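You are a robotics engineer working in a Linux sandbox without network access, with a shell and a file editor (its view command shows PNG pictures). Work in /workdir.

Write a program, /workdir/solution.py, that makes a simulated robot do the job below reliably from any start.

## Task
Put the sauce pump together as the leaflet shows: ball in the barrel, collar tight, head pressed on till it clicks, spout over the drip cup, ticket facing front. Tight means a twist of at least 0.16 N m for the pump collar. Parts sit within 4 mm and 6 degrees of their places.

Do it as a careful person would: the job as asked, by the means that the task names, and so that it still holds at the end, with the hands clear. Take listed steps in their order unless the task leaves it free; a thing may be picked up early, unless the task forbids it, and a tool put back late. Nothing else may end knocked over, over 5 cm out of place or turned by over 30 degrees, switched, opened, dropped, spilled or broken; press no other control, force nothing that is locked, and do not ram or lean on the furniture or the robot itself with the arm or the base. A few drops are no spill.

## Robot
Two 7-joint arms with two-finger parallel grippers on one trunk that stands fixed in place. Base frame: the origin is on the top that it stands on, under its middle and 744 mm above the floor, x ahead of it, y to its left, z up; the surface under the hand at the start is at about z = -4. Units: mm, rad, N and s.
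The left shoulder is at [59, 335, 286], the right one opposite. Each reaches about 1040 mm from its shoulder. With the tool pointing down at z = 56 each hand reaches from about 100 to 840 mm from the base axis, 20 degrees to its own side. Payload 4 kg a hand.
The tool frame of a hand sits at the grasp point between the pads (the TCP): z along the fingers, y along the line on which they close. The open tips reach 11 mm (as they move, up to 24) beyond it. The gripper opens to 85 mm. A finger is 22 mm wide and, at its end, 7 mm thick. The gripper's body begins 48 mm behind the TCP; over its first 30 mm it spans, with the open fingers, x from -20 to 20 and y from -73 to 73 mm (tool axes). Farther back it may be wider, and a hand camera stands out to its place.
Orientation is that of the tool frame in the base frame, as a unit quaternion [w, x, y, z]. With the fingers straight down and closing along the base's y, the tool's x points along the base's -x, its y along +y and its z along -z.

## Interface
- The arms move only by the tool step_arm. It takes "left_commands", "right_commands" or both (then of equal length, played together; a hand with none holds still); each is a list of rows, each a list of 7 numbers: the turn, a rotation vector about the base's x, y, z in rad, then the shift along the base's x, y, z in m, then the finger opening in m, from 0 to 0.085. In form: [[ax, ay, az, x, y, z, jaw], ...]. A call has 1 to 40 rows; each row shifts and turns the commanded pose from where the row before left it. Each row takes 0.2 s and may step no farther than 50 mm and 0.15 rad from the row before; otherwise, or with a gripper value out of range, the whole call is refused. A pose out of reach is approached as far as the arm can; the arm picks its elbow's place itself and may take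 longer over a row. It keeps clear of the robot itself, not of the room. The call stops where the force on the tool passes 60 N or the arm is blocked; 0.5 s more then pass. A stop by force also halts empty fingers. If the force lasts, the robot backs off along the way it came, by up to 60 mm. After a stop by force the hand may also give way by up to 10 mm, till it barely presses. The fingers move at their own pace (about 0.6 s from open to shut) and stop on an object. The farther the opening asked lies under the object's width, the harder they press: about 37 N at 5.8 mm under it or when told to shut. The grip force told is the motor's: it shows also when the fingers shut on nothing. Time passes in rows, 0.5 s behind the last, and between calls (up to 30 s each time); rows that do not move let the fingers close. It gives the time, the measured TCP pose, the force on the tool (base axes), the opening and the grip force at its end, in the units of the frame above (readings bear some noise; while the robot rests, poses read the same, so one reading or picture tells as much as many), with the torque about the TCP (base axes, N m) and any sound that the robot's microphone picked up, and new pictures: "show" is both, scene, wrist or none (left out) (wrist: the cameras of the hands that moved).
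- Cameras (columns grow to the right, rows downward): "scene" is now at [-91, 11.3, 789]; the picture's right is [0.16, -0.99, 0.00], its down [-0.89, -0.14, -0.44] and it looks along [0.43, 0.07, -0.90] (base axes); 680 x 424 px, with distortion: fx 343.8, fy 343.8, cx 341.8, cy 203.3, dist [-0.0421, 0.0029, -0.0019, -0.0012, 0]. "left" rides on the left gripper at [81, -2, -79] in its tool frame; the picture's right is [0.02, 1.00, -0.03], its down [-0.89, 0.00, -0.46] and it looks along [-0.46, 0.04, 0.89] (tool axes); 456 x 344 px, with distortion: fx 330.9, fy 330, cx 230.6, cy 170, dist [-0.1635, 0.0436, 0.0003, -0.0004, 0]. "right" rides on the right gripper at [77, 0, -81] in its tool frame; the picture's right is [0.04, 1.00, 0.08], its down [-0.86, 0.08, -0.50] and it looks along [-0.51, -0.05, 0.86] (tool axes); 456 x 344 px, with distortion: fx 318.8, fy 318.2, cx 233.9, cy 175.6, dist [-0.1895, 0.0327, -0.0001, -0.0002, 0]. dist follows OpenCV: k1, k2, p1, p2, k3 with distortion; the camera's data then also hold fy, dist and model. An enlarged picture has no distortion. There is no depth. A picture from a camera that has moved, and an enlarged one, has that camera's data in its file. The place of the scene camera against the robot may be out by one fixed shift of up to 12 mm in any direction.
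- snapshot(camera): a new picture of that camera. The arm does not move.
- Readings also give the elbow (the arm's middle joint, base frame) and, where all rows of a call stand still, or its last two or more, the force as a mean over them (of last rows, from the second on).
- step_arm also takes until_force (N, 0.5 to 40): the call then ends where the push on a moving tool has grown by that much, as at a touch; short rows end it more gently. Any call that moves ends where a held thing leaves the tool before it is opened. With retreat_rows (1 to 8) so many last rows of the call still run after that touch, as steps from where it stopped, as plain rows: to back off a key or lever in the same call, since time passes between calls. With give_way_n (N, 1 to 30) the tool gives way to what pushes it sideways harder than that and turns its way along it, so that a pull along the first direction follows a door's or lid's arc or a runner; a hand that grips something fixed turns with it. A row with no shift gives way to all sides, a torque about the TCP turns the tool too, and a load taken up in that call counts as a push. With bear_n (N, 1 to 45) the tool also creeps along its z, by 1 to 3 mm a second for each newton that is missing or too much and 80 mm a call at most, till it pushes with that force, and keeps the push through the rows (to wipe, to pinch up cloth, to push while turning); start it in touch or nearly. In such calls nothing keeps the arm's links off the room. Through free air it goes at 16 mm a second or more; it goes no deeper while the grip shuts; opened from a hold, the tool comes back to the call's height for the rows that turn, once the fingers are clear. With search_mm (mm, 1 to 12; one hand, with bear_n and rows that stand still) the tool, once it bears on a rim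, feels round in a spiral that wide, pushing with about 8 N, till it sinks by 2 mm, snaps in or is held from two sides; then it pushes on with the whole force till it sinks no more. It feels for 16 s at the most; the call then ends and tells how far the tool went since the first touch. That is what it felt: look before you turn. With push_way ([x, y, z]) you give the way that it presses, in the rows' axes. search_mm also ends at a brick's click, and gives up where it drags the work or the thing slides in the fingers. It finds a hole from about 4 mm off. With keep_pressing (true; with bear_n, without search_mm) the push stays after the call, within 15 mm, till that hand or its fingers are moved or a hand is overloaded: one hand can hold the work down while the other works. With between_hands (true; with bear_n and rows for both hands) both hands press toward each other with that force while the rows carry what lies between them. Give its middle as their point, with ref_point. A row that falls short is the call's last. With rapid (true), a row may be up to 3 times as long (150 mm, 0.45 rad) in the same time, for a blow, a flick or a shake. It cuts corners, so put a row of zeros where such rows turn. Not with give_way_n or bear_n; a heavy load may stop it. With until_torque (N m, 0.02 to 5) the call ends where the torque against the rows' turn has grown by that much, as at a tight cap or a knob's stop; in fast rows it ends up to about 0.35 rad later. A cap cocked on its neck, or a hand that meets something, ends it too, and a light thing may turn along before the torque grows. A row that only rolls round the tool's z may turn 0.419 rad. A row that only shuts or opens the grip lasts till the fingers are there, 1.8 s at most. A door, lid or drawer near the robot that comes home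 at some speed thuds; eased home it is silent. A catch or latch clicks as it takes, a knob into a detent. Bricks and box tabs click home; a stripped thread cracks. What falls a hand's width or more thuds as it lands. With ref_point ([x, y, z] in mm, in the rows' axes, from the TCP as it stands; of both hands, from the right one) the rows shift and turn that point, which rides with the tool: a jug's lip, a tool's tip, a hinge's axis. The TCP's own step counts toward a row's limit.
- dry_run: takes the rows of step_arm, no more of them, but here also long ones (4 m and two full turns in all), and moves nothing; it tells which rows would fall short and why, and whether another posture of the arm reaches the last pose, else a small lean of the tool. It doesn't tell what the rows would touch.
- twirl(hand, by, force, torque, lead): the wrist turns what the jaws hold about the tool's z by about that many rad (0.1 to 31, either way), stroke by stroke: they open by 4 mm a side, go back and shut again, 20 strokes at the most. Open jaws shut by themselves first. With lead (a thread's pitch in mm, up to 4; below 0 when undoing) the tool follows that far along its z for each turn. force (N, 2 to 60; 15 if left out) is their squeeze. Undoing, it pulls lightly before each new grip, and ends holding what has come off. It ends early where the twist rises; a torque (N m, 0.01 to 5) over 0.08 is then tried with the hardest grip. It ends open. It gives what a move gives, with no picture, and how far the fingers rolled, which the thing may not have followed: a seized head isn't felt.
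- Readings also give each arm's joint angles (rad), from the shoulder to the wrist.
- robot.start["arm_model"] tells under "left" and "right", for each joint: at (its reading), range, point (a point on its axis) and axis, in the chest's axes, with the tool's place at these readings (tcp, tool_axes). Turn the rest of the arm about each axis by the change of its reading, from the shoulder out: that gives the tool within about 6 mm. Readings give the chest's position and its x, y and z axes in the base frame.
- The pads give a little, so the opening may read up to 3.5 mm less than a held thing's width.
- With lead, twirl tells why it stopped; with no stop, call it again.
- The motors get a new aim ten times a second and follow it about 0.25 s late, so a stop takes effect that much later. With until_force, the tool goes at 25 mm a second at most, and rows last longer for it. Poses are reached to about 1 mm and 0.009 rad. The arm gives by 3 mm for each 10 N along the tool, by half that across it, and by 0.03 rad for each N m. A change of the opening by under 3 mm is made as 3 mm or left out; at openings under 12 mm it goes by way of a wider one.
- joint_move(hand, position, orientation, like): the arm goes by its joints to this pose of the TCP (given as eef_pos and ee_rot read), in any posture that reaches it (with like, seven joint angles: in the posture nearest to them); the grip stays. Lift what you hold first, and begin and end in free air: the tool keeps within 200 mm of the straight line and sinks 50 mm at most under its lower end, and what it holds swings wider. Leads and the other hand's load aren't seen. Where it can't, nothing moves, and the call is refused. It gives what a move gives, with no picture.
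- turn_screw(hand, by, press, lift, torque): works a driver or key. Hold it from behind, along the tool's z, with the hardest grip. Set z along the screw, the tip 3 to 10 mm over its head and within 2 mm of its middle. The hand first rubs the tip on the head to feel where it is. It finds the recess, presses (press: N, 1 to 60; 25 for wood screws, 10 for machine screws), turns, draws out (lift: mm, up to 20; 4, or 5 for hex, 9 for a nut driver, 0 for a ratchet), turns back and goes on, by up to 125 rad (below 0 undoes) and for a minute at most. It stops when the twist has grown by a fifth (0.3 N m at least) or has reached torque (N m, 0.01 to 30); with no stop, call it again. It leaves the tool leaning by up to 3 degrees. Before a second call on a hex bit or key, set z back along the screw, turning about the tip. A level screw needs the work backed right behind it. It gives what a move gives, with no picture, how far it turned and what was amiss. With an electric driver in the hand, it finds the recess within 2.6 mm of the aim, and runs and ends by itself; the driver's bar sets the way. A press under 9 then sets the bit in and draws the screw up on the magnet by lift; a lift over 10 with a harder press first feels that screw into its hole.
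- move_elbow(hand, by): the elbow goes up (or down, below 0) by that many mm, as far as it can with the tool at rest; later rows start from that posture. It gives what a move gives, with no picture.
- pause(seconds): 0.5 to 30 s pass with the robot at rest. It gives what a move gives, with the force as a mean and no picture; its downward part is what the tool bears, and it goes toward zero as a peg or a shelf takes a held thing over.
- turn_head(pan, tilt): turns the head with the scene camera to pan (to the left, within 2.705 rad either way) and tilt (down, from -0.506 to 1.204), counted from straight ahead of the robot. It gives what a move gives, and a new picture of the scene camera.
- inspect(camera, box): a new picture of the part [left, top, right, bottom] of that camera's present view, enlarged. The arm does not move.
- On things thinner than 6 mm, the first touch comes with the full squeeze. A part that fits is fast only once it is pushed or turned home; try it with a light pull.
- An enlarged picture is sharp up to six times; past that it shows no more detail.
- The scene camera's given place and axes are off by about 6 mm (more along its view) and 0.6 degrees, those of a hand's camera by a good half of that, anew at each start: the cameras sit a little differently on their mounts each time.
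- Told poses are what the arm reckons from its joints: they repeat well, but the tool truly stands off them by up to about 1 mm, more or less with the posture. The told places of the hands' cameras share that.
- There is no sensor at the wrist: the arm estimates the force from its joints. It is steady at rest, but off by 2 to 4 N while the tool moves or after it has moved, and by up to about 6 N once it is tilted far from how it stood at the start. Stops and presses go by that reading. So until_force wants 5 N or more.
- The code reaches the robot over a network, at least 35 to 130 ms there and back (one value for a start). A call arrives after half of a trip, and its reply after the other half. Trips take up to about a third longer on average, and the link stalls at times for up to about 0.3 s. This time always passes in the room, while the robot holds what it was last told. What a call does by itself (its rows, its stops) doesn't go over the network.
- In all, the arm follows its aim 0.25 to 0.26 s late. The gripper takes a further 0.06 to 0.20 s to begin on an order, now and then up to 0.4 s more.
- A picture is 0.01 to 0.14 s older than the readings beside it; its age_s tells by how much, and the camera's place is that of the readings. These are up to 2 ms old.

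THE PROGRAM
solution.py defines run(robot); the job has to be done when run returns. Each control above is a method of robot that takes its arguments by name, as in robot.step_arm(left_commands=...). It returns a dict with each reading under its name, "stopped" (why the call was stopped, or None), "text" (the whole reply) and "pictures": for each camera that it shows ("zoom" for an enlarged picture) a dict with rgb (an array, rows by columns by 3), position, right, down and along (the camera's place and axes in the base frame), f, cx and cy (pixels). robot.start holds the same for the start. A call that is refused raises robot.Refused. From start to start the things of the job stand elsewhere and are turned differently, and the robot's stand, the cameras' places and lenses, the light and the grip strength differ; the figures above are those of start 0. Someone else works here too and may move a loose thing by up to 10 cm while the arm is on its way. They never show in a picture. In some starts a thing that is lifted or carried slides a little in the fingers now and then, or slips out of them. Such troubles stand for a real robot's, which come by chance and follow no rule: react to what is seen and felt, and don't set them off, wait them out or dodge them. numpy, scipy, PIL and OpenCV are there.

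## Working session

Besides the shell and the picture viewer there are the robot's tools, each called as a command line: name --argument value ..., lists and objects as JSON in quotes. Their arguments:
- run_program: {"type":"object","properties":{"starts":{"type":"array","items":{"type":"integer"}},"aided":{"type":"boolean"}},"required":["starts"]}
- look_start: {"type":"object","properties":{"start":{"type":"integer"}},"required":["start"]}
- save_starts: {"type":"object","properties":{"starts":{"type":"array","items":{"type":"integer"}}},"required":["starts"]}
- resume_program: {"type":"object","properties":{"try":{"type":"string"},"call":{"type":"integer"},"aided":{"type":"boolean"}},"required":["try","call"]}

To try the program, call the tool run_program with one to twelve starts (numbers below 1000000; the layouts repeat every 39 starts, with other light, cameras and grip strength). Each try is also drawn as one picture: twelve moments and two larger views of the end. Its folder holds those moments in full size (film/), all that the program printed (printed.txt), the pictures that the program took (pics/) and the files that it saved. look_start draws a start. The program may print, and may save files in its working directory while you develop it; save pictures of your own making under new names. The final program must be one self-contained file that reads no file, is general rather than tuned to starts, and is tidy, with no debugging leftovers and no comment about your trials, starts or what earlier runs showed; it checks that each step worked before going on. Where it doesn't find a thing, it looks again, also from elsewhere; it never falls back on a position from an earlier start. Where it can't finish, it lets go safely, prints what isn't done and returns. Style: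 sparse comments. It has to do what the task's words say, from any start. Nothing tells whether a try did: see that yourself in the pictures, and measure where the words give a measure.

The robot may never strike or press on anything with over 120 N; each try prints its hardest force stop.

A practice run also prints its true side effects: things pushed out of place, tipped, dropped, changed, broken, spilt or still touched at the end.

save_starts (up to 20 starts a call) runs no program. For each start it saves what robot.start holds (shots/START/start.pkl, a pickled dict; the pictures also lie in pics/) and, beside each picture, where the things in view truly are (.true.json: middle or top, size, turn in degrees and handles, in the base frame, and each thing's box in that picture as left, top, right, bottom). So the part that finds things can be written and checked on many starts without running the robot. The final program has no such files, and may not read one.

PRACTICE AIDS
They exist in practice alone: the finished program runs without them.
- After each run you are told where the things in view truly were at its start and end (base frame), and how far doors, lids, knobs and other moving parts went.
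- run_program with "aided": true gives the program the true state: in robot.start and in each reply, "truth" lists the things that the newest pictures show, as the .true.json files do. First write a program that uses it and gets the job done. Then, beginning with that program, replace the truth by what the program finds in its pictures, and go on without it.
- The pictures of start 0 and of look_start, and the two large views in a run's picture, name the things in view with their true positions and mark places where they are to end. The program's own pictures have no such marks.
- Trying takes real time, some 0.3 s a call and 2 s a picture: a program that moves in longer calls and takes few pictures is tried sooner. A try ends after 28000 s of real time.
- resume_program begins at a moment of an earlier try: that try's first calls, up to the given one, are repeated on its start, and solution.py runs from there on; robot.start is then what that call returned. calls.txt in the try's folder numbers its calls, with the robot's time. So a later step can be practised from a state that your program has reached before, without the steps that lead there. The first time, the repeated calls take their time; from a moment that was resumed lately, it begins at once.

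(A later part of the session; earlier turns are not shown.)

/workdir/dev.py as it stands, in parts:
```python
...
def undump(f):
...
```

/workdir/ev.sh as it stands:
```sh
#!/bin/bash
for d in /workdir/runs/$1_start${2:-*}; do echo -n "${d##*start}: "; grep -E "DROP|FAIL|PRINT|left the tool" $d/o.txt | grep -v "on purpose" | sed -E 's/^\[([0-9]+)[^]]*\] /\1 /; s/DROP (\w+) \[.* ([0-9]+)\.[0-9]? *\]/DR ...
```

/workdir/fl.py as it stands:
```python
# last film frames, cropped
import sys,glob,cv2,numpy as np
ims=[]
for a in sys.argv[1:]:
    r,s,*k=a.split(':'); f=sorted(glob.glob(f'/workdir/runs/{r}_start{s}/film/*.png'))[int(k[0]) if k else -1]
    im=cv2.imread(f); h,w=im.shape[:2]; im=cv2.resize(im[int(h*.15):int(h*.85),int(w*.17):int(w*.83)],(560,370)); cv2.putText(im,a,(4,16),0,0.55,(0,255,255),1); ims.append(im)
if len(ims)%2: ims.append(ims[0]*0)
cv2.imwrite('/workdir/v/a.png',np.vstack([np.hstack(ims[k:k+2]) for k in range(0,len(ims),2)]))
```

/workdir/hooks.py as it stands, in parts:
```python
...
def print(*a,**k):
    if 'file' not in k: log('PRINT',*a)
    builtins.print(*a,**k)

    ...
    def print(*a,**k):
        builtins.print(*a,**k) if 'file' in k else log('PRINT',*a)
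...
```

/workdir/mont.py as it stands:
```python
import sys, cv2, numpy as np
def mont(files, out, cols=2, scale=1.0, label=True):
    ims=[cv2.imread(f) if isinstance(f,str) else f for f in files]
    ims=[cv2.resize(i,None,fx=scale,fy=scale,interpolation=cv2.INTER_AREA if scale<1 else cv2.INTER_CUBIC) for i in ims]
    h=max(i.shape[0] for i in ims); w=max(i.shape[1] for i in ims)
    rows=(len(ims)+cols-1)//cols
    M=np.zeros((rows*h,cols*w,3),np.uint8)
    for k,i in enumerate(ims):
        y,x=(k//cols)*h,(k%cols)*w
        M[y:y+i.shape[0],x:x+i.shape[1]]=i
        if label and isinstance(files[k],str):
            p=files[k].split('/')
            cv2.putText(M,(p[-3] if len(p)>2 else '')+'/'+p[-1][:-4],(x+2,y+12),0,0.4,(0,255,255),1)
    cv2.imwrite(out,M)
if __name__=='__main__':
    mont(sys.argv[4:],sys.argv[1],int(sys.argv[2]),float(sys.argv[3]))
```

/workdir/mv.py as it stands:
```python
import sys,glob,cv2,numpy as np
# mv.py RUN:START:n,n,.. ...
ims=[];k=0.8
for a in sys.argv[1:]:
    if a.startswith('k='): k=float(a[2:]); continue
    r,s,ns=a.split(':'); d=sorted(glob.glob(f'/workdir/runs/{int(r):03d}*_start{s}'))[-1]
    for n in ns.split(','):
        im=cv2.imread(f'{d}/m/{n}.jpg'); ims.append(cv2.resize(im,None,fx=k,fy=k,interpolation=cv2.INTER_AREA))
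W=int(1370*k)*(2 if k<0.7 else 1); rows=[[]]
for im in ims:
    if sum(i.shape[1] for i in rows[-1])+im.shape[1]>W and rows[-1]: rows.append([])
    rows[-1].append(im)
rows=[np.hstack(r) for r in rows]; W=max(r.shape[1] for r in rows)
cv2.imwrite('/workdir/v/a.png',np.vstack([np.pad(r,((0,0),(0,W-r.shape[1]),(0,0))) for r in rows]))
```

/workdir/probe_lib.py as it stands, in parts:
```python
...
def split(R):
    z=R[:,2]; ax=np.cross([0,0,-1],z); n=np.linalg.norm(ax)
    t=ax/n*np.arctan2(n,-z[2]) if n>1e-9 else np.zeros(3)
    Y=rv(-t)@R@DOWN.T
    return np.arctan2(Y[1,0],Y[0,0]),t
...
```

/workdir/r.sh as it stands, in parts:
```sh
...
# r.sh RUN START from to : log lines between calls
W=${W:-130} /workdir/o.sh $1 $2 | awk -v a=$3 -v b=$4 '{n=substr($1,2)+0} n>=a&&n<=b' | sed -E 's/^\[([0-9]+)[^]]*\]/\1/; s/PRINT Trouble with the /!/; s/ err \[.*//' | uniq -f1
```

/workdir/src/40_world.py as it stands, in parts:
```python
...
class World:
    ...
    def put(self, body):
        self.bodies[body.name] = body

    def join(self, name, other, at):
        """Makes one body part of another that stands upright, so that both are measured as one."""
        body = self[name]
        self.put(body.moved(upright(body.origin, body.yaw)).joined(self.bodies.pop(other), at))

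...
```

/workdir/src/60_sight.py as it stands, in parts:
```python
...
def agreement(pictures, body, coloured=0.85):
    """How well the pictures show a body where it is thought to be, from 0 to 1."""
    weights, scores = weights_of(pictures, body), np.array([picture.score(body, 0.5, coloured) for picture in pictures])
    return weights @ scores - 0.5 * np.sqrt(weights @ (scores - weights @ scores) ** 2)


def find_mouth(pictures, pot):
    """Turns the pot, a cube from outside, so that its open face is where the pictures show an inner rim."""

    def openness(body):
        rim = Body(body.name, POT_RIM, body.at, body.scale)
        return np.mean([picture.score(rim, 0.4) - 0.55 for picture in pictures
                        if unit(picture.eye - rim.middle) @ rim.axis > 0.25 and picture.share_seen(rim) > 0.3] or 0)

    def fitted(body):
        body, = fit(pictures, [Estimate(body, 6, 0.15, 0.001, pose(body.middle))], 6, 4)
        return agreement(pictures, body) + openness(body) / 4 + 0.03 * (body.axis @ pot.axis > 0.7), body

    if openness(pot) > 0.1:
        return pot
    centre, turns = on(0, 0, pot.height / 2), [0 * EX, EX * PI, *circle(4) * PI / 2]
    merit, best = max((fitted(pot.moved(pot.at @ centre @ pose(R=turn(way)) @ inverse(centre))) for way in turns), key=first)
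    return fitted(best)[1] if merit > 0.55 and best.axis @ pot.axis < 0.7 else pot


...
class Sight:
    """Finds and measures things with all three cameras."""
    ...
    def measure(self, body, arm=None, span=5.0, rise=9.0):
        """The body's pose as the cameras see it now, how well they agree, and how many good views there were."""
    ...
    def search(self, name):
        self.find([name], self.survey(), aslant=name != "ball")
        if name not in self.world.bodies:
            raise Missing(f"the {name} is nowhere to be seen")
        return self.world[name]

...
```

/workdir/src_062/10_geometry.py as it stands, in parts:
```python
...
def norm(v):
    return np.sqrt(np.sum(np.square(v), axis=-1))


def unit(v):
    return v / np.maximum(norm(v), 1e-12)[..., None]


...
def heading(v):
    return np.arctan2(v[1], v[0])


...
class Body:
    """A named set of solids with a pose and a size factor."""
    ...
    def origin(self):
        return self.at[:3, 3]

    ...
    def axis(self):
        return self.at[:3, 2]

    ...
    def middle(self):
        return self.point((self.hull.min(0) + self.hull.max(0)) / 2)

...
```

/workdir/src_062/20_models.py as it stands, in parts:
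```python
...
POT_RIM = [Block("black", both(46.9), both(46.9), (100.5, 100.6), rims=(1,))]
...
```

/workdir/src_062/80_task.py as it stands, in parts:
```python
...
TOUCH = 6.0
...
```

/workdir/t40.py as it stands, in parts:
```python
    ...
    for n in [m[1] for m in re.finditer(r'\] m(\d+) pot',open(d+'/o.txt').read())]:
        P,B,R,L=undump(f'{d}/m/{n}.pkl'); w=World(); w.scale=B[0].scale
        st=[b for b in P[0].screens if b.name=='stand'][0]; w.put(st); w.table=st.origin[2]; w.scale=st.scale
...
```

```bash
cd /workdir && ./ev.sh 063; python3 fl.py 063:125 063:128 063:129 063:134
```

```text
124: 202 DROP lid z185|272  SLIP|272 it slipped out of fingers.|314 DROP barrel z185|500 DROP collar z274|2x 680 collar is nowhere to be seen.|854 FAIL collar|938 DROP ticket z242|1326 no way to grip ticket.|
125: 148 DROP pot z192|202 DROP barrel z312|2x 440 barrel is nowhere to be seen.|676 FAIL barrel|695 DROP cup z85|810 DROP ticket z207|
128: 124 DROP pot z220|4x 172 fingers did not get hold of pot.|228 FAIL pot|249 DROP cup z116|322  SLIP|322 it slipped out of fingers.|404 DROP ticket z215|4x 452 no hand can get at ticket.|482 FAIL ticket|
129: 205 DROP barrel z188|276 DROP ball z208|353 DROP spring z230|419 spring does not line up.|516 DROP collar z126|664 DROP head z256|769 fingers did not get hold of head.|4x 853 no hand can get at head.|865 FAIL head|879 DROP cup z150|
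130: 133 DROP plunger z193|189 DROP pot z236|264 DROP lid z187|426 DROP ball z150|504 ball does not line up.|516 right hand met something.|712 DROP spring z224|886 DROP collar z158|973 DROP head z261|
132: 120 DROP pot z213|226 DROP lid z167|555 DROP head z264|842 DROP ticket z246|
134: 123 DROP pot z227|240 DROP barrel z180|4x 291 fingers did not get hold of barrel.|354 FAIL barrel|380 DROP cup z87|
135: 279 DROP spring z211|333 no way to grip spring.|2x 345 no hand can get at spring.|2x 381 no way to grip spring.|420 no hand can get at spring.|441 no way to grip spring.|441 FAIL spring|461 DROP cup z57|488 DROP ticket z204|
```

View /workdir/v/a.png

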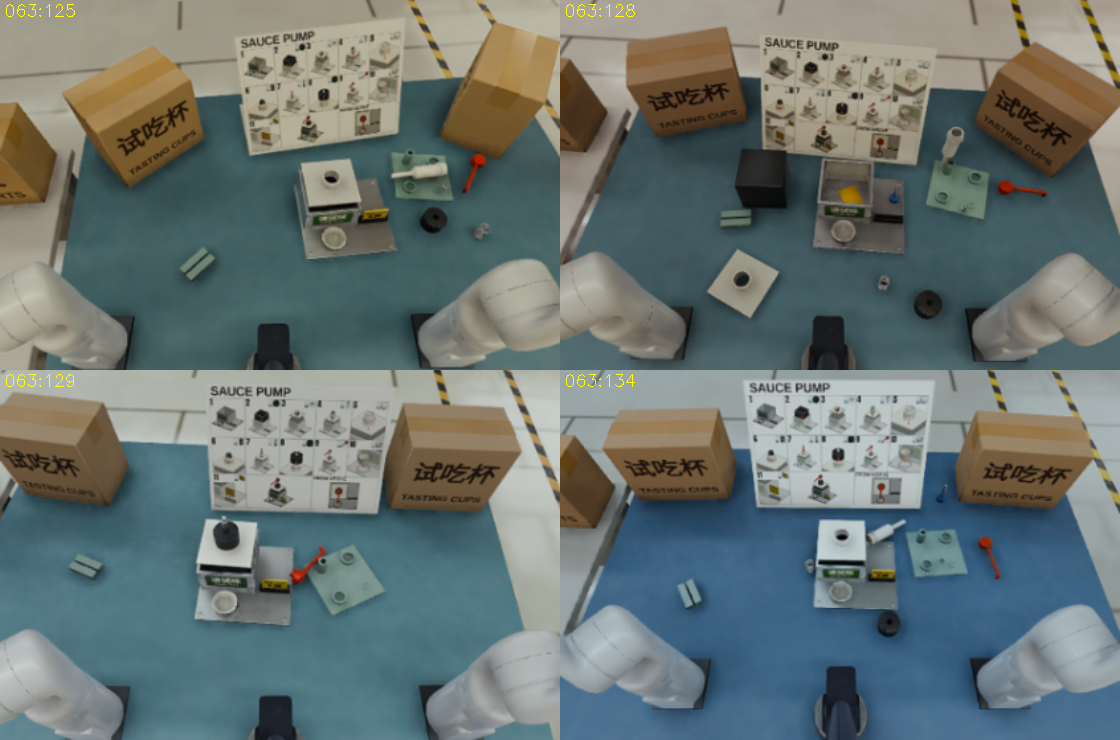

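```bash
cd /workdir && cat o.sh; f(){ grep -E "^\[($3) " runs/063_start$1/o.txt | cut -c1-$2 | sed -E 's/^\[([0-9]+)[^]]*\]/\1/'; }; echo 128; f 128 170 '1[2-7][0-9]'; echo 134; f 134 190 '2[4-9][0-9]|30[0-9]|31[0-9]' | head -24
```

```text
#!/bin/bash
# o.sh RUN START [from-pattern]
f=$(ls -d /workdir/runs/$1*_start$2 | tail -1)/o.txt
sed -n "/${3:-.}/,\$p" $f | sed -E 's/ at \[[^]]*\]//; s/\/-?[0-9.]+@/@/g; s/ +/ /g; s/\[ /\[/g; s/heard: None//; s/step_arm //; s/until_force/uf/; s/stop: stopped in row [0-9]+ .[a-z]+ hand.: the force on the tool changed by as m?u?c?h?/TOUCH/' | cut -c1-${W:-170}
128
120   step_arm left {'until_force': 8.0} pos [449.1, 219.1, 97.3] F [-1.9, -1.5, -0.8] open 16.7 stop:  heard: None
124 DROP pot [415.6  78.9 220.9]
124 PRINT Trouble with the pot: dropped on purpose.
128 m17 pot 0.02 s0.01/0.31@0.8 l-0.02/-0.07@0.7 r0.09/0.13@0.7 at [370.6 -36.8  47.8] tilt 1.0 err [ -30.4 -189.8    5.8]
148 m18 pot 0.43 s0.36/0.46@1.0 l0.48/0.61@1.0 r0.56/0.69@0.8 at [400.7 152.1  40.5] tilt 0.3 err [-0.3 -0.9 -1.5]
153 m19 pot 0.63 s0.54/0.66@0.8 l0.69/0.92@1.0 r0.71/0.86@0.6 at [400.5 152.8  41.9] tilt 90.3 err [-0.5 -0.2 -0.1]
153 miss pot 243.4 -58.0 90.4
162 plan pot 0.6r left cost 10.6 grip 9.5 tilt 46 roll 1.3
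168 m20 pot 0.43 s0.34/0.37@1.0 l0.63/0.76@1.0 r0.59/0.70@0.6 at [401.8 153.7  42.7] tilt 90.3 err [0.8 0.7 0.7]
170   step_arm left {'until_force': 8.0} pos [454.6, 207.3, 117.7] F [0.9, -1.5, -0.5] open 16.7 stop: stopped in row 7 (left hand): the force on the tool cha
172 PRINT Trouble with the pot: the fingers did not get hold of the pot.
172 miss pot 244.5 -57.3 90.3
134
240 DROP barrel [ 424.7 -171.4  180.4]
240 PRINT Trouble with the barrel: dropped on purpose.
243 m28 barrel 0.40 s0.37/0.54@0.6 l0.44/0.46@0.5 at [355.   -3.5  62.1] tilt 4.3 err [-87.  120.5  53.1]
263 m29 barrel 0.12 s0.50/0.51@0.4 l-0.06/-0.06@0.4 r0.07/0.10@0.2 at [ 610.5 -170.    65.3] tilt 2.6 err [168.5 -46.   56.3]
265 m30 barrel -0.02 s0.34/0.35@0.4 r-0.00/-0.02@1.0 at [  51.4 -474.4   57.1] tilt 1.2 err [-390.6 -350.4   48.1]
268 m31 barrel 0.14 s0.28/0.28@0.6 l0.19/0.19@0.3 r0.06/0.06@0.6 at [592.5 172.5  57.1] tilt 1.7 err [150.5 296.5  48.1]
271 m32 barrel 0.69 s0.74/0.79@1.0 l0.65/0.69@0.1 r0.67/0.72@1.0 at [ 438.5 -122.9   13.4] tilt 81.4 err [-3.5  1.1  4.4]
273 m33 barrel 0.11 s0.25/0.25@0.6 r-0.01/-0.01@0.6 at [ 47.2 607.5  11.3] tilt 87.6 err [-394.8  731.5    2.3]
273 miss barrel 85.0 -117.1 81.4
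280 plan barrel 4.6r NONE
280 plan barrel 0.8r right cost 16.5 grip 3.0 tilt 24 roll -1.3
286 m34 barrel 0.70 s0.52/0.70@0.6 l0.59/0.64@0.1 r0.81/0.82@0.7 at [ 439.1 -121.8   14.5] tilt 81.0 err [-2.9  2.2  5.5]
288   step_arm right {'until_force': 8.0} pos [409.2, -81.0, 27.1] F [0.4, -0.4, 0.1] open 43.5 stop:  heard: None
291 PRINT Trouble with the barrel: the fingers did not get hold of the barrel.
291 miss barrel 84.5 -115.8 81.0
298 plan barrel 5.3r NONE
298 plan barrel 1.6r left cost 16.2 grip 3.0 tilt 24 roll -0.0
308 m35 barrel 0.66 s0.59/0.67@0.6 l0.84/0.84@0.8 r0.63/0.68@1.0 at [ 440.1 -121.6   14.5] tilt 80.7 err [-2.9  2.4  5.5]
310   step_arm left {'until_force': 8.0} pos [411.3, -79.2, 27.9] F [0.1, -0.8, 1.2] open 44.2 stop:  heard: None
313 PRINT Trouble with the barrel: the fingers did not get hold of the barrel.
313 miss barrel 84.9 -115.5 80.7
```

```bash
cd /workdir && cat > tx.sh <<'EOF'
#!/bin/bash
# tx.sh RUN START side n... : readings after given calls
python3 - "$@" <<'PY'
import sys,re
r,s,side,*ns=sys.argv[1:]
t=open(f'/workdir/runs/{r}_start{s}/texts.txt').read()
for n in ns:
    m=re.search(r'(?:^|\n)'+n+r' (\w+) (\{.*?\})(.*?)(?=\n\d+ \w+ \{|\Z)',t,re.S)
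    print(n,m[1],m[2],*[f"{k} {x[1]}" for k in('eef_pos','force','opening','grip_force') if (x:=re.search(side+'_'+k+r': (.*)',m[3]))],*re.findall(r'stopped in.*',m[3]))
PY
EOF
chmod +x tx.sh; ./tx.sh 063 134 right 289; ./tx.sh 063 134 left 311; python3 mv.py k=0.8 063:128:19,20 063:134:35
```

```text
289 step_arm {} eef_pos [411.8, -80.3, 27.9] force [2.4, 2.0, -0.2] opening 35.2 grip_force 42.6
311 step_arm {} eef_pos [411.6, -79.9, 29.1] force [0.2, 0.7, 2.1] opening 35.2 grip_force 42.4
```

View /workdir/v/a.png

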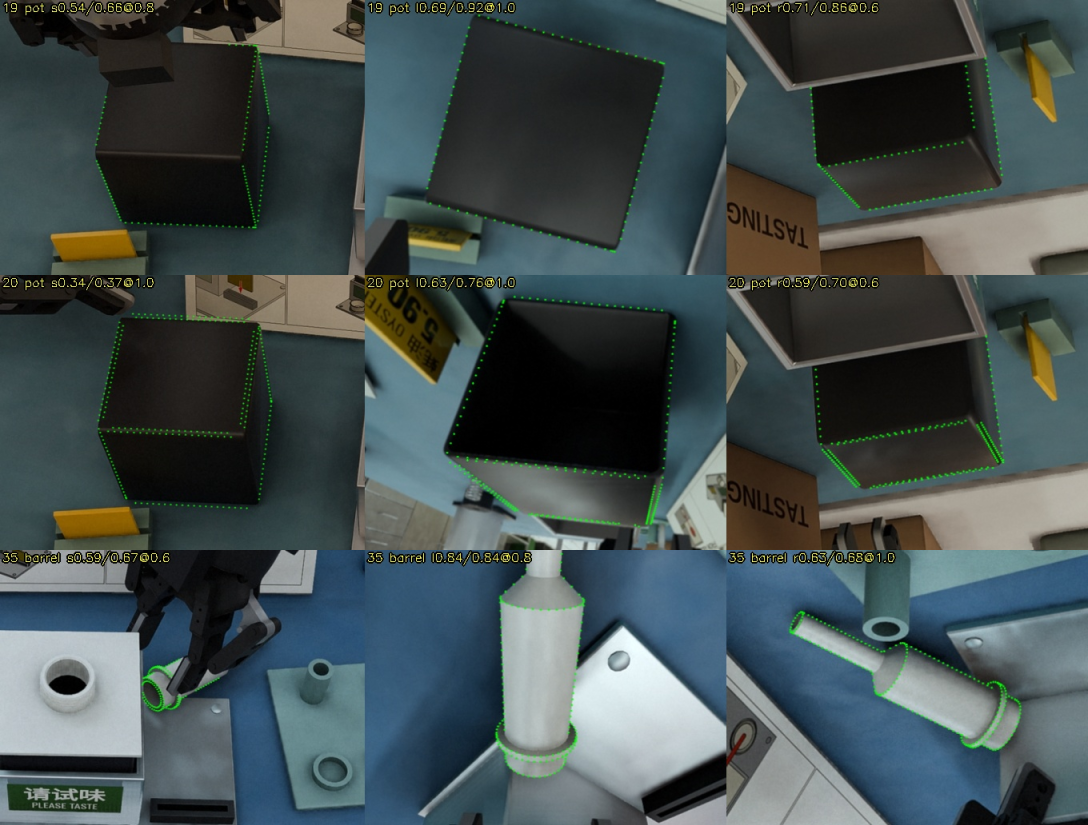

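```bash
cd /workdir && cat > t41.py <<'EOF'
from dev import *
log=print
G=Sight.measure.__globals__
_fm=G['find_mouth']
def show(t,P,b): print(t,b.middle.round(1),'axis',round(np.degrees(heading(b.axis)),1),round(b.axis[2],2),round(agreement(P,b),2),[round(p.score(b,0.5),2) for p in P],[p.offset.round(1) for p in P])
def fm(P,pot):
    rim=Body(pot.name,POT_RIM,pot.at,pot.scale)
    show('before',P,pot); print('rim',[(round(p.score(rim,0.4),2),round(unit(p.eye-rim.middle)@rim.axis,2)) for p in P])
    return _fm(P,pot)
G['find_mouth']=fm
d='runs/063_start128'
g=undump(f'{d}/m/19.pkl')[1][0]
for n in 20,21,22,23:
    P,B,R,L=undump(f'{d}/m/{n}.pkl'); w=World()
    st=[b for b in P[0].screens if b.name=='stand'][0]; w.put(st); w.table=st.origin[2]; w.scale=st.scale
    s=Sight(None,w,None); s.view=lambda *a,**k:P
    show('logged',P,B[0])
    for p in P: p.offset=np.zeros(3)
    show('guess',P,g)
    b,score,_=s.measure(g); show('after',P,b)
EOF
python3 t41.py 2>&1 | sed 's/np.float64//g; s/array//g'; ./tx.sh 063 128 left 169 170 189
```

```text
logged [401.8 153.7  42.7] axis 87.7 -0.0 0.43 [(0.37), (0.76), (0.7)] [([-0.6, -0.2, -0.5]), ([-0.,  0.,  0.]), ([ 1.3, -0.1,  0.1])]
guess [400.5 152.8  41.9] axis 87.7 -0.01 0.57 [(0.64), (0.65), (0.86)] [([0., 0., 0.]), ([0., 0., 0.]), ([0., 0., 0.])]
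before [401.8 153.7  42.7] axis 87.7 -0.0 0.64 [(0.69), (0.76), (0.84)] [([-0.2,  0.9,  1.4]), ([-0. , -0.1, -0.1]), ([1. , 0.8, 1.1])]
rim [((0.26), (-0.25)), ((0.57), (0.74)), ((0.03), (-0.93))]
after [401.8 153.7  42.7] axis 87.7 -0.0 0.43 [(0.37), (0.76), (0.7)] [([-0.6, -0.2, -0.5]), ([-0.,  0.,  0.]), ([ 1.3, -0.1,  0.1])]
logged [401.5 153.1  42.7] axis 88.0 -0.0 0.49 [(0.63), (0.74), (0.43)] [([0.8, 1. , 0.3]), ([-0.2, -0. , -0. ]), ([ 2.9, -0.2,  0.9])]
guess [400.5 152.8  41.9] axis 87.7 -0.01 0.52 [(0.6), (0.61), (0.86)] [([0., 0., 0.]), ([0., 0., 0.]), ([0., 0., 0.])]
before [401.5 152.9  42.8] axis 88.0 -0.0 0.6 [(0.7), (0.72), (0.85)] [([0.1, 0.1, 0.4]), ([-0., -0., -0.]), ([0.6, 0.4, 1. ])]
rim [((0.21), (-0.24)), ((0.44), (0.73)), ((0.0), (-0.92))]
after [401.5 152.9  42.8] axis 88.0 -0.0 0.48 [(0.6), (0.73), (0.44)] [([0.8, 1. , 0.3]), ([-0.1, -0. , -0. ]), ([ 2.9, -0.2,  0.9])]
logged [401.2 152.5  42.8] axis 87.9 -0.0 0.39 [(0.58), (0.72), (0.29)] [([1.6, 0.5, 0.5]), ([-0.2, -0. , -0.1]), ([2.7, 0.6, 2.8])]
guess [400.5 152.8  41.9] axis 87.7 -0.01 0.52 [(0.63), (0.69), (0.85)] [([0., 0., 0.]), ([0., 0., 0.]), ([0., 0., 0.])]
before [401.2 152.5  42.9] axis 87.9 -0.0 0.56 [(0.71), (0.72), (0.85)] [([-0.5, -0.3,  1.2]), ([-0. , -0. , -0.1]), ([0.6, 0.8, 1.1])]
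rim [((0.28), (-0.24)), ((0.54), (0.05)), ((0.03), (-0.93))]
after [401.2 152.5  42.9] axis 87.9 -0.0 0.4 [(0.58), (0.72), (0.3)] [([1.6, 0.4, 0.5]), ([-0.2, -0. , -0.1]), ([2.6, 0.6, 2.8])]
logged [400.5 153.3  42.5] axis 88.0 -0.0 0.56 [(0.67), (0.8), (0.7)] [([-0.4,  0.5, -0.1]), ([-0., -0., -0.]), ([1.1, 0.3, 1.3])]
guess [400.5 152.8  41.9] axis 87.7 -0.01 0.54 [(0.6), (0.82), (0.86)] [([0., 0., 0.]), ([0., 0., 0.]), ([0., 0., 0.])]
before [400.5 153.3  42.6] axis 88.0 -0.0 0.58 [(0.68), (0.81), (0.85)] [([-0.3,  0.8, -0.5]), ([ 0. , -0.1,  0.1]), ([0.1, 0.3, 1. ])]
rim [((0.28), (-0.24)), ((0.58), (0.05)), ((-0.0), (-0.92))]
after [400.5 153.3  42.6] axis 88.0 -0.0 0.51 [(0.59), (0.8), (0.71)] [([ 1.6,  1.4, -1.6]), ([-0.1, -0.1,  0. ]), ([1.1, 0. , 1. ])]
169 step_arm {} eef_pos [453.3, 206.6, 139.5] force [-0.6, -2.6, -2.3] opening 16.7 grip_force 0.0
170 step_arm {'until_force': 8.0} eef_pos [454.6, 207.3, 117.7] force [0.9, -1.5, -0.5] opening 16.7 grip_force 0.0 stopped in row 7 (left hand): the force on the tool changed by as much as was asked; the commanded pose now lies on the row's line, as far along as the tool got
189 step_arm {} eef_pos [354.6, 210.2, 138.8] force [1.6, -1.8, -0.5] opening 16.7 grip_force 0.1
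```

```bash
cd /workdir && head -16 src/10*; cat > f.sh <<'EOF'
#!/bin/bash
# f.sh RUN START from to [width]
awk -v a=$3 -v b=$4 '{n=substr($1,2)+0} n>=a&&n<=b' /workdir/runs/$1_start$2/o.txt | sed -E 's/^\[([0-9]+)[^]]*\]/\1/; s/ +/ /g; s/\[ /\[/g; s/heard: None//; s/step_arm //; s/until_force/uf/; s/PRINT Trouble with the /!/; s/stop: stopped in row [0-9]+ .[a-z]+ hand.: the force on the tool changed by as m?u?c?h?/TOUCH/' | cut -c1-${5:-150}
EOF
chmod +x f.sh; ./f.sh 063 125 202 300 | head -24; echo; ./f.sh 063 129 664 860 | grep -v "^... m[0-9]* [^h]" | head -50
```

```text
"""Assembles the sauce pump with two arms.

Parts are found by fitting solid models to enlarged camera pictures, moved along
collision-checked paths, and measured again in the hand and in their seats.
Lengths are in mm, angles in rad, poses are 4 x 4 matrices in the base frame.
"""
import itertools
from collections import namedtuple
from contextlib import suppress
from copy import copy
from functools import cached_property, lru_cache
from operator import itemgetter

import cv2
import numpy as np
from scipy.optimize import minimize
202 right {} pos [415.4, -180.9, 312.4] F [1.6, 0.3, -0.2] open 43.9 stop: heard: thud, thud
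202 DROP barrel [415.4 -180.9 312.4]
202 !barrel: dropped on purpose.
206 m22 barrel 0.26 s0.20/0.26@0.6 l0.12/0.20@0.5 r0.31/0.72@0.9 at [373.7 -123.7 70.7] tilt 4.0 err [-81.3 236.3 58.7]
226 m23 barrel 0.08 s0.19/0.26@0.7 l0.03/0.03@0.6 r0.10/0.13@0.6 at [619. -124.8 60.6] tilt 0.9 err [164. 235.2 48.6]
229 m24 barrel 0.13 s0.20/0.22@0.6 l0.05/0.05@0.6 r0.19/0.21@0.6 at [652.8 -276.2 59.9] tilt 0.4 err [197.8 83.8 47.9]
232 m25 barrel 0.04 s0.21/0.22@0.8 l0.04/0.04@0.8 r0.01/0.01@0.8 at [566.6 19.8 60.7] tilt 0.8 err [111.6 379.8 48.7]
235 m26 barrel 0.07 s0.29/0.32@1.0 l0.06/0.08@1.0 r0.05/0.10@1.0 at [321.5 -116.5 117.8] tilt 85.9 err [-133.5 243.5 105.8]
238 m27 barrel 0.10 s0.24/0.25@0.9 l0.11/0.16@1.0 r0.06/0.11@1.0 at [322.7 -131.7 116.5] tilt 86.8 err [-132.3 228.3 104.5]
239 m28 barrel 0.20 s0.20/0.21@0.6 at [801.3 -429.2 9.7] tilt 87.0 err [346.3 -69.2 -2.3]
242 settle s1 24cpu 3
245 m29 barrel 0.06 s0.45/0.53@0.9 l0.00/0.01@0.9 r0.02/0.09@0.9 at [330.1 -110.6 135.7] tilt 14.6 err [-124.9 249.4 123.7]
246 settle s2 5cpu 1
248 m30 barrel 0.12 s0.21/0.26@0.9 l-0.02/-0.05@0.5 at [726.3 -402.6 85.3] tilt 51.6 err [271.3 -42.6 73.3]
258 m31 barrel 0.07 s0.01/0.02@0.9 l0.00/0.00@0.8 r0.34/0.34@0.8 at [310.8 -134.3 57.8] tilt 0.6 err [-144.2 225.7 45.8]
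261 m32 barrel 0.08 s-0.01/-0.02@0.9 l-0.04/-0.07@0.9 r0.32/0.46@1.0 at [383.9 -125.9 143.5] tilt 4.0 err [-71.1 234.1 131.5]
264 m33 barrel 0.06 s0.03/0.05@1.0 l0.01/0.04@0.8 r0.36/0.36@0.9 at [363.2 -160. 117.7] tilt 87.9 err [-91.8 200. 105.7]
266 m34 barrel 0.32 s0.03/0.05@0.8 r0.65/0.65@0.9 at [461.6 -369.6 3.4] tilt 86.0 err [6.6 -9.6 -8.6]
269 m35 barrel 0.10 s0.08/0.10@1.0 l0.09/0.10@0.8 r0.22/0.26@0.9 at [356.9 -85.3 115.8] tilt 87.3 err [-98.1 274.7 103.8]
272 settle s3 23cpu 3
275 m36 barrel 0.19 s0.25/0.35@0.5 l0.72/0.72@0.4 r0.14/0.52@0.8 at [365.6 -115.7 65. ] tilt 18.0 err [-89.4 244.3 53. ]
278 settle s4 25cpu 3
281 m37 barrel 0.15 s-0.03/-0.03@0.7 l0.02/0.09@0.6 r0.30/0.64@0.9 at [375.1 -128.9 88.4] tilt 7.7 err [-79.9 231.1 76.4]
292 m38 barrel 0.02 s0.00/0.00@0.4 l0.06/0.08@0.4 at [-114.5 276.1 10. ] tilt 87.0 err [-569.5 636.1 -2. ]

664 right {} pos [395.4, 56.1, 256.0] F [-0.7, -0.3, -3.2] open 47.6 stop: heard: thud, thud
664 DROP head [395.4 56.1 256. ]
664 !head: dropped on purpose.
668 m81 head 0.00 s0.00/0.00@1.0 l0.00/0.07@1.0 r0.00/0.06@0.7 at [336.2 100.3 196.2] tilt 0.6 err [-150.8 187.3 185.2]
671 m82 head -0.00 s-0.00/-0.03@1.0 l0.00/0.09@1.0 r0.00/0.02@0.6 at [334.5 97.1 197.2] tilt 1.7 err [-152.5 184.1 186.2]
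691 m83 head 0.60 s0.70/0.75@1.0 l0.42/0.52@0.2 r0.54/0.61@0.7 at [485.6 -84.7 7.7] tilt 4.3 err [-1.4 2.3 -3.3]
694 m84 head 0.39 s0.48/0.55@1.0 l-0.04/-0.09@0.2 r0.36/0.44@0.8 at [486.9 -85.8 15.2] tilt 176.6 err [-0.1 1.2 4.2]
699 m85 head 0.49 s0.49/0.57@1.0 l-0.02/-0.05@0.2 r0.56/0.57@0.9 at [485.6 -86.2 15.9] tilt 174.4 err [-1.4 0.8 4.9]
702 m86 head 0.28 s0.29/0.35@1.0 l0.13/0.21@0.2 r0.29/0.34@1.0 at [485.5 -91.5 12.9] tilt 89.5 err [-1.5 -4.5 1.9]
705 m87 head 0.41 s0.38/0.41@1.0 l0.09/0.26@0.2 r0.47/0.51@0.9 at [488.7 -83. 14.7] tilt 89.6 err [1.7 4. 3.7]
708 settle s2 68cpu 3
711 m88 head 0.80 s0.78/0.82@1.0 l0.63/0.68@0.2 r0.84/0.84@1.0 at [486.2 -84. 13.5] tilt 36.1 err [-0.8 3. 2.5]
711 miss head 178.8 -186.2 150.7
713 plan head 0.0r NONE
713 plan head 0.0r NONE
716 m89 head 0.80 s0.77/0.81@1.0 l0.62/0.68@0.2 r0.85/0.85@1.0 at [486.3 -84.4 13.6] tilt 35.4 err [-0.7 2.6 2.6]
720 right {'uf': 6.0} pos [497.8, -86.7, 44.1] F [-0.2, -0.5, -0.1] open 0.0 TOUCH 
721 right {'bear_n': 6.0, 'push_way': [0, 0, -1]} pos [461.0, -85.3, 44.2] F [3.3, -0.5, 4.9] open 0.0 stop: 
729 m90 head 0.20 s0.45/0.59@1.0 r0.10/0.18@0.9 at [450.9 -80.1 20.3] tilt 32.2 err [-8.1 0.9 9.3]
744 m91 head 0.39 s0.78/0.81@1.0 r0.21/0.35@0.9 at [459.6 -78.4 6.6] tilt 5.9 err [0.6 2.6 -4.4]
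746 m92 head 0.29 s0.54/0.60@1.0 r0.18/0.27@0.9 at [459.8 -79.6 14.2] tilt 177.0 err [0.8 1.4 3.2]
750 m93 head 0.55 s0.54/0.60@1.0 r0.56/0.59@0.9 at [458.4 -80.2 15.3] tilt 179.0 err [-0.6 0.8 4.3]
752 m94 head 0.28 s0.31/0.34@1.0 r0.27/0.30@0.9 at [456. -83.9 14.6] tilt 91.7 err [-3. -2.9 3.6]
754 m95 head 0.09 s0.18/0.35@0.9 r0.06/0.14@0.9 at [434.4 -16.3 14.6] tilt 91.0 err [-24.6 64.7 3.6]
756 m96 head 0.38 s0.37/0.41@1.0 r0.38/0.41@0.9 at [459.9 -76.5 17.2] tilt 89.6 err [0.9 4.5 6.2]
758 settle s3 42cpu 2
760 m97 head 0.83 s0.83/0.86@1.0 r0.83/0.84@1.0 at [457.7 -77.8 14.1] tilt 26.4 err [-1.3 3.2 3.1]
760 plan head 0.8r right cost 23.8 grip 5.2 tilt 35 roll -1.7
764 m98 head 0.92 r0.92/0.93@0.8 at [458.3 -77.6 11.3] tilt 26.1 err [-0.7 3.4 0.3]
766 right {'uf': 8.0} pos [416.4, -60.5, 32.9] F [-0.2, -2.5, -1.3] open 38.8 TOUCH 
769 !head: the fingers did not get hold of the head.
769 miss head 162.9 -185.8 150.0
771 plan head 1.5r NONE
771 plan head 1.3r NONE
772 m99 head 0.12 r0.10/0.22@0.8 at [458.3 -78.4 11.5] tilt 24.8 err [8.3 11.6 3.5]
778 m100 head 0.13 s0.21/0.31@1.0 r0.10/0.21@1.0 at [454.3 -82.8 8.7] tilt 25.2 err [4.3 7.2 0.7]
795 m101 head 0.17 s0.37/0.42@0.8 r0.11/0.16@0.8 at [444.1 -88. 5.2] tilt 6.8 err [-5.9 2. -2.8]
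797 m102 head 0.16 s0.34/0.38@0.9 r0.09/0.15@0.9 at [445. -91.1 11.6] tilt 178.6 err [-5. -1.1 3.6]
799 m103 head 0.19 s0.28/0.34@0.9 r0.14/0.24@0.9 at [442.7 -94.4 11.6] tilt 93.4 err [-7.3 -4.4 3.6]
801 m104 head 0.05 s0.18/0.32@0.9 r0.01/0.02@0.9 at [432. -14.2 12.1] tilt 86.7 err [-18. 75.8 4.1]
803 m105 head 0.36 s0.49/0.55@0.9 r0.29/0.47@0.9 at [449.6 -89.7 11.7] tilt 87.0 err [-0.4 0.3 3.7]
807 m106 head 0.59 s0.53/0.58@0.9 r0.68/0.68@0.9 at [450.8 -89.4 13.3] tilt 84.3 err [0.8 0.6 5.3]
809 settle s4 42cpu 2
811 m107 head 0.68 s0.64/0.66@0.9 r0.72/0.73@0.9 at [450.3 -89. 14.1] tilt 83.3 err [0.3 1. 6.1]
811 plan head 0.8r NONE
811 plan head 0.8r NONE
813 m108 head 0.67 s0.64/0.67@0.9 r0.72/0.72@0.9 at [450.6 -89.3 14.2] tilt 83.4 err [0.6 0.7 6.2]
817 right {'uf': 6.0} pos [459.0, -92.6, 27.8] F [0.6, -0.6, -0.9] open 0.0 TOUCH 
818 right {'bear_n': 6.0, 'push_way': [0, 0, -1]} pos [381.3, -57.9, 22.1] F [3.2, -4.8, 4.4] open 0.0 stop: 
826 m109 head 0.05 s0.04/0.12@0.8 r0.04/0.12@0.7 at [366.2 -53.7 13. ] tilt 83.2 err [-15.8 25.3 4. ]
```

```bash
cd /workdir && ./f.sh 063 135 279 345 170 | grep -v "NONE" | head -30; echo; ./f.sh 063 130 470 520 200 | head -40
```

```text
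279 right {} pos [235.4, 171.3, 211.3] F [0.8, 1.2, -1.5] open 34.6 stop: heard: thud
279 DROP spring [235.4 171.3 211.3]
279 !spring: dropped on purpose.
303 m33 spring 0.55 s0.68/0.71@0.4 l0.62/0.74@1.0 r0.43/0.56@1.0 at [123.2 343. 10.1] tilt 0.6 err [0.2 1. 1.1]
306 m34 spring 0.09 s0.29/0.66@0.8 l0.09/0.22@0.6 r0.00/0.00@0.8 at [314.5 -77.5 10.3] tilt 3.0 err [191.5 -419.5 1.3]
309 settle s1 14cpu 3
312 m35 spring 0.59 s0.69/0.74@0.4 l0.66/0.76@1.0 r0.48/0.59@1.0 at [123.2 343.5 10.2] tilt 0.6 err [0.2 1.5 1.2]
312 miss spring 251.8 -87.3 0.6
321 m36 spring 0.58 s0.68/0.72@0.4 l0.63/0.74@1.0 r0.50/0.62@1.0 at [123.6 343.5 10.1] tilt 0.5 err [0.6 1.5 1.1]
324 m37 spring 0.57 s0.73/0.75@0.4 l0.64/0.77@1.0 r0.46/0.58@1.0 at [123.5 342.9 9.9] tilt 0.9 err [0.5 0.9 0.9]
327 m38 spring 0.54 s0.70/0.72@0.4 l0.60/0.72@1.0 r0.43/0.54@1.0 at [123.4 343.4 10.2] tilt 0.6 err [0.4 1.4 1.2]
330 m39 spring 0.57 s0.74/0.77@0.4 l0.62/0.74@1.0 r0.49/0.61@1.0 at [123.5 342.9 9.9] tilt 0.6 err [0.5 0.9 0.9]
333 m40 spring 0.55 s0.72/0.76@0.5 l0.62/0.74@1.0 r0.44/0.55@1.0 at [123.7 341.6 9.8] tilt 0.6 err [0.7 -0.4 0.8]
333 !spring: there was no way to grip the spring.
333 miss spring 250.5 -87.6 0.6
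342 m41 spring 0.56 s0.69/0.74@0.4 l0.64/0.76@1.0 r0.45/0.57@1.0 at [123.5 343.4 10.1] tilt 0.4 err [0.5 1.4 1.1]
345 m42 spring 0.57 s0.70/0.73@0.4 l0.62/0.72@1.0 r0.47/0.59@1.0 at [123.5 343.4 10.1] tilt 0.5 err [0.5 1.4 1.1]
345 !spring: no hand can get at the spring.
345 miss spring 251.8 -87.3 0.5

471 right {'uf': 8.0} pos [344.1, -157.2, 29.8] F [-1.2, -0.9, 0.6] open 27.4 stop: 
478 m51 ball 0.23 s-0.21/-0.21@0.4 l-0.10/-0.10@0.5 r0.72/0.72@0.9 at [370.7 98. 167.2] tilt 0.5 err [-1.3 1. -1.8]
481 m52 ball 0.31 s0.00/0.00@0.0 l-0.00/-0.02@0.4 r0.24/0.66@1.0 at [393.1 85.7 180. ] tilt 0.5 err [21.1 -11.3 11. ]
481 slide [23.6 0.8 -11. ] [-0. 0. 0.]
486 m53 ball 0.19 s0.00/0.00@0.0 l0.00/0.04@0.9 r0.37/0.72@1.0 at [387.6 91.2 173.8] tilt 0.2 err [35.6 -18.8 15.8]
489 m54 ball 0.54 s0.00/0.00@0.0 l0.00/0.00@0.1 r0.32/0.93@1.0 at [392.4 87.7 189.2] tilt 0.2 err [40.4 -22.3 31.2]
489 slide [22.5 0.7 -20.2] [0. 0. 0.]
494 m55 ball 0.64 s0.00/0.00@0.0 l0.00/0.00@0.0 r0.43/0.95@1.0 at [385.8 91.2 183.6] tilt 0.2 err [52.8 -28.8 45.6]
494 slide [14.3 0.4 -14.6] [0. 0. 0.]
499 m56 ball 0.64 s0.00/0.00@0.1 l0.00/0.00@0.0 r0.49/0.98@1.0 at [381.6 94.2 180.7] tilt 0.2 err [60.6 -33.8 57.7]
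499 slide [9.3 0.1 -11.4] [0. 0. 0.]
504 m57 ball 0.62 s0.00/0.00@0.2 l0.00/0.00@0.0 r0.52/0.98@1.0 at [377.9 96.1 177.1] tilt 0.1 err [64.9 -35.9 63.1]
504 slide [4.9 0.1 -5.1] [0. 0. 0.]
504 !ball: the ball does not line up.
510 m58 ball 0.63 s0.00/0.00@0.2 l0.00/0.00@0.1 r0.49/0.98@1.0 at [373.4 99.1 178.3] tilt 0.7 err [63.4 -36.9 64.3]
510 slide [-0.4 -0.2 -0.9] [-0. 0. -0.]
515 m59 ball 0.60 s0.00/0.00@0.1 l0.00/0.00@0.0 r0.41/0.98@1.0 at [371.2 100.3 179.2] tilt 1.0 err [62.2 -35.7 65.2]
515 slide [-1. 0.4 -0.9] [0. 0. 0.]
516 right {} pos [307.7, 137.2, 134.9] F [-0.1, 0.7, 1.7] open 13.7 stop: stopped in row 2 (right hand): the force on the tool passed its limit 
516 !ball: the right hand met something.
517 plan ball 0.2r right cost 3.5 grip 0.7 tilt 0 roll -1.3
520 right {'uf': 6.0} pos [174.0, -75.1, 23.5] F [0.0, -1.1, 1.6] open 13.7 TOUCH 
```

```bash
cd /workdir && python3 mv.py k=0.8 063:130:51,52 063:135:36; sed -n '/^class Body/,$p' src/10*
```

```text
class Body:
    """A named set of solids with a pose and a size factor."""

    def __init__(self, name, solids, at=HERE, scale=1.0, hull=None):
        self.name, self.solids, self.at, self.scale = name, solids, at, scale
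        self.hull = np.vstack([apply(s.at, s.skin(1e3)) for s in solids]) if hull is None else hull

    def moved(self, at, scale=None):
        return Body(self.name, self.solids, at, scale or self.scale, self.hull)

    def resized(self, scale, about):
        return self.moved(shifted(self.at, (self.origin - about) * (scale / self.scale - 1)), scale)

    def joined(self, other, at):
        """This body with another one's solids fixed to it at a pose in its own frame."""
        solids = [copy(solid) for solid in other.solids]
        for solid in solids:
            solid.at = at @ solid.at
        return Body(self.name, self.solids + solids, self.at, self.scale)

    @property
    def origin(self):
        return self.at[:3, 3]

    @property
    def axis(self):
        return self.at[:3, 2]

    @property
    def yaw(self):
        return heading(self.at[:3, 0])

    @cached_property
    def corners(self):
        return self.point(self.hull)

    @cached_property
    def middle(self):
        return self.point((self.hull.min(0) + self.hull.max(0)) / 2)

    @cached_property
    def reach(self):
        return norm(self.corners - self.middle).max()

    @property
    def height(self):
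        return self.hull[:, 2].max() * self.scale

    @property
    def foot(self):
        return self.corners[:, 2].min()

    @property
    def top(self):
        return self.corners[:, 2].max()

    @cached_property
    def cloud(self):
        return self.skin(16 if self.solids[0].paint in ("robot", "brown", "paper") else 5)

    def point(self, local):
        return apply(self.at, np.multiply(local, self.scale))

    def local(self, points):
        return apply(inverse(self.at), points) / self.scale

    def _by_solid(self, points):
        local = self.local(points)
        return [(s, local if s.at is HERE else apply(inverse(s.at), local)) for s in self.solids]

    def edges(self, eye):
        points, ways = [], []
        for solid, local in self._by_solid(eye):
            p, w = solid.edges(local)
            if p:
                points.append(self.point(apply(solid.at, np.vstack(p))))
                ways.append(np.vstack(w) @ (self.at @ solid.at)[:3, :3].T)
        return np.vstack(points), np.vstack(ways)

    def hits(self, eye, ways):
        """Ray lengths to each solid, one row a solid."""
        return self.scale * np.array([s.hit(local, ways @ (self.at @ s.at)[:3, :3]) for s, local in self._by_solid(eye)])

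    def distance(self, points):
        return self.scale * np.min([s.distance(local) for s, local in self._by_solid(points)], 0)

    def clearance(self, points, far=30.0):
        local = self.local(points)
        near = np.all((local > self.hull.min(0) - far) & (local < self.hull.max(0) + far), 1)
        return min(self.distance(points[near]).min(), far) if near.any() else far

    def skin(self, gap):
        return self.point(np.vstack([apply(s.at, s.skin(gap)) for s in self.solids]))


def ray_lengths(bodies, eye, ways):
    lengths = np.full(len(ways), np.inf)
    for body in bodies:
        toward = body.middle - eye
        near = toward @ toward - (ways @ toward) ** 2 < 1.2 * body.reach ** 2
        if near.any():
            lengths[near] = np.minimum(lengths[near], body.hits(eye, ways[near]).min(0))
    return lengths


def in_sight(points, eye, bodies, slack=1.0):
    return ray_lengths(bodies, eye, unit(points - eye)) > norm(points - eye) - slack
```

View /workdir/v/a.png

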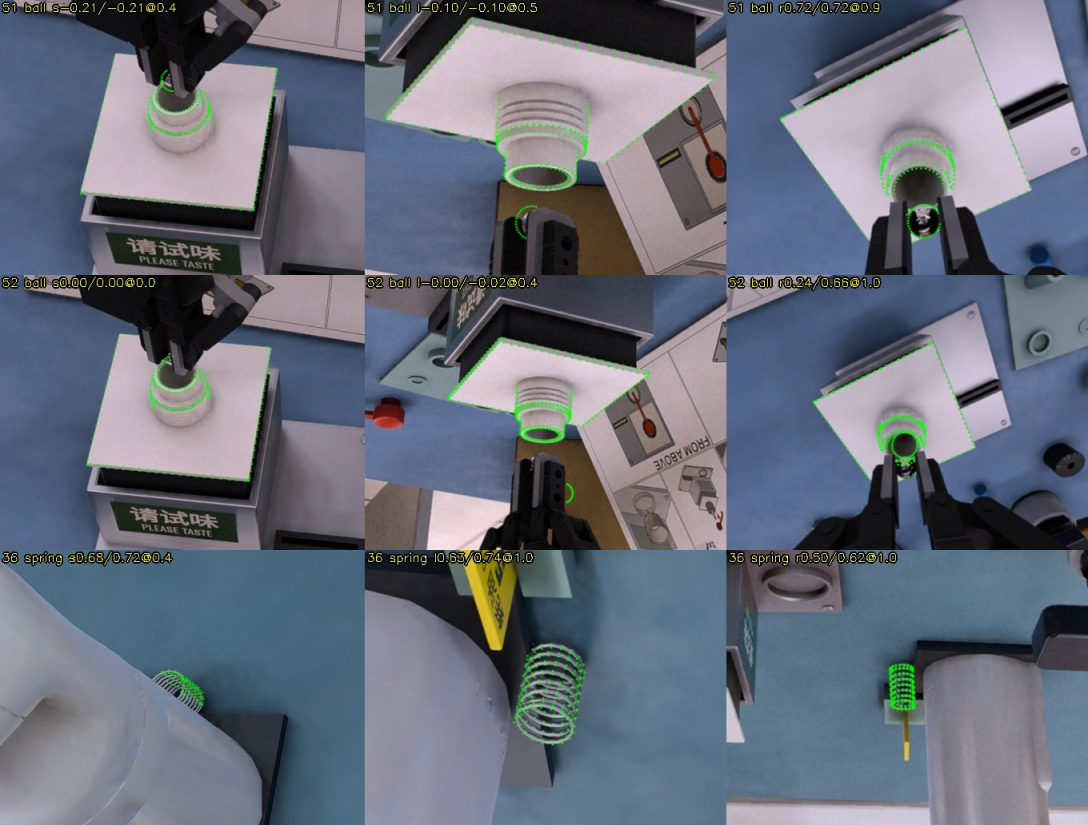

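```bash
cd /workdir && python3 - <<'EOF'
import re,glob,collections
import numpy as np
S=collections.defaultdict(list)
for d in sorted(glob.glob('runs/039_*')+glob.glob('runs/040_*')+glob.glob('runs/06[23]_*')):
    L=open(d+'/o.txt').read().split('\n')
    for i,l in enumerate(L):
        if ' slide ' in l:
            m=re.search(r'\] m(\d+) (\w+) (\S+)',L[i-1])
            v=[float(x) for x in re.findall(r'-?\d+\.\d*',l.split('slide')[1])]
            S[m[2]].append((float(m[3]),np.linalg.norm(v[:3]),np.linalg.norm(v[3:]),d[5:8]+':'+d.split('start')[1]+':'+m[1]))
for k,v in S.items():
    print(k,len(v),np.percentile([x[0] for x in v],[0,10,50]).round(2),' '.join(f'{x[3]}({x[0]},{x[1]:.0f}mm,{x[2]:.0f}°)' for x in v if x[0]<0.45 or x[1]>(4 if k=='ball' else 10)))
EOF
```

```text
pot 35 [0.72 0.76 0.79] 
lid 29 [0.53 0.76 0.8 ] 
barrel 27 [0.55 0.59 0.63] 
ball 47 [0.11 0.28 0.54] 040:78:31(0.3,2mm,0°) 040:87:34(0.18,5mm,0°) 040:87:36(0.21,1mm,0°) 062:123:32(0.39,4mm,0°) 063:124:49(0.2,2mm,0°) 063:124:51(0.11,0mm,0°) 063:130:52(0.31,26mm,0°) 063:130:54(0.54,30mm,0°) 063:130:55(0.64,20mm,0°) 063:130:56(0.64,15mm,0°) 063:130:57(0.62,7mm,0°) 063:130:78(0.24,1mm,0°) 063:130:80(0.37,0mm,0°)
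spring 44 [0.34 0.49 0.55] 063:129:52(0.34,12mm,0°) 063:129:54(0.42,1mm,4°)
plunger 35 [0.38 0.44 0.51] 039:25:36(0.38,1mm,0°) 040:78:38(0.4,10mm,10°) 040:83:42(0.41,0mm,0°) 063:132:48(0.44,4mm,4°)
collar 26 [0.33 0.62 0.68] 039:25:52(0.33,32mm,33°)
head 27 [0.54 0.65 0.69] 
cup 38 [0.25 0.4  0.58] 040:80:44(0.37,1mm,1°) 040:94:84(0.25,0mm,1°) 040:97:48(0.27,2mm,1°) 063:124:121(0.41,0mm,1°) 063:125:130(0.39,1mm,1°)
ticket 65 [0.48 0.66 0.76] 040:94:93(0.78,42mm,180°) 040:94:106(0.83,42mm,179°) 040:94:133(0.74,42mm,180°)
```

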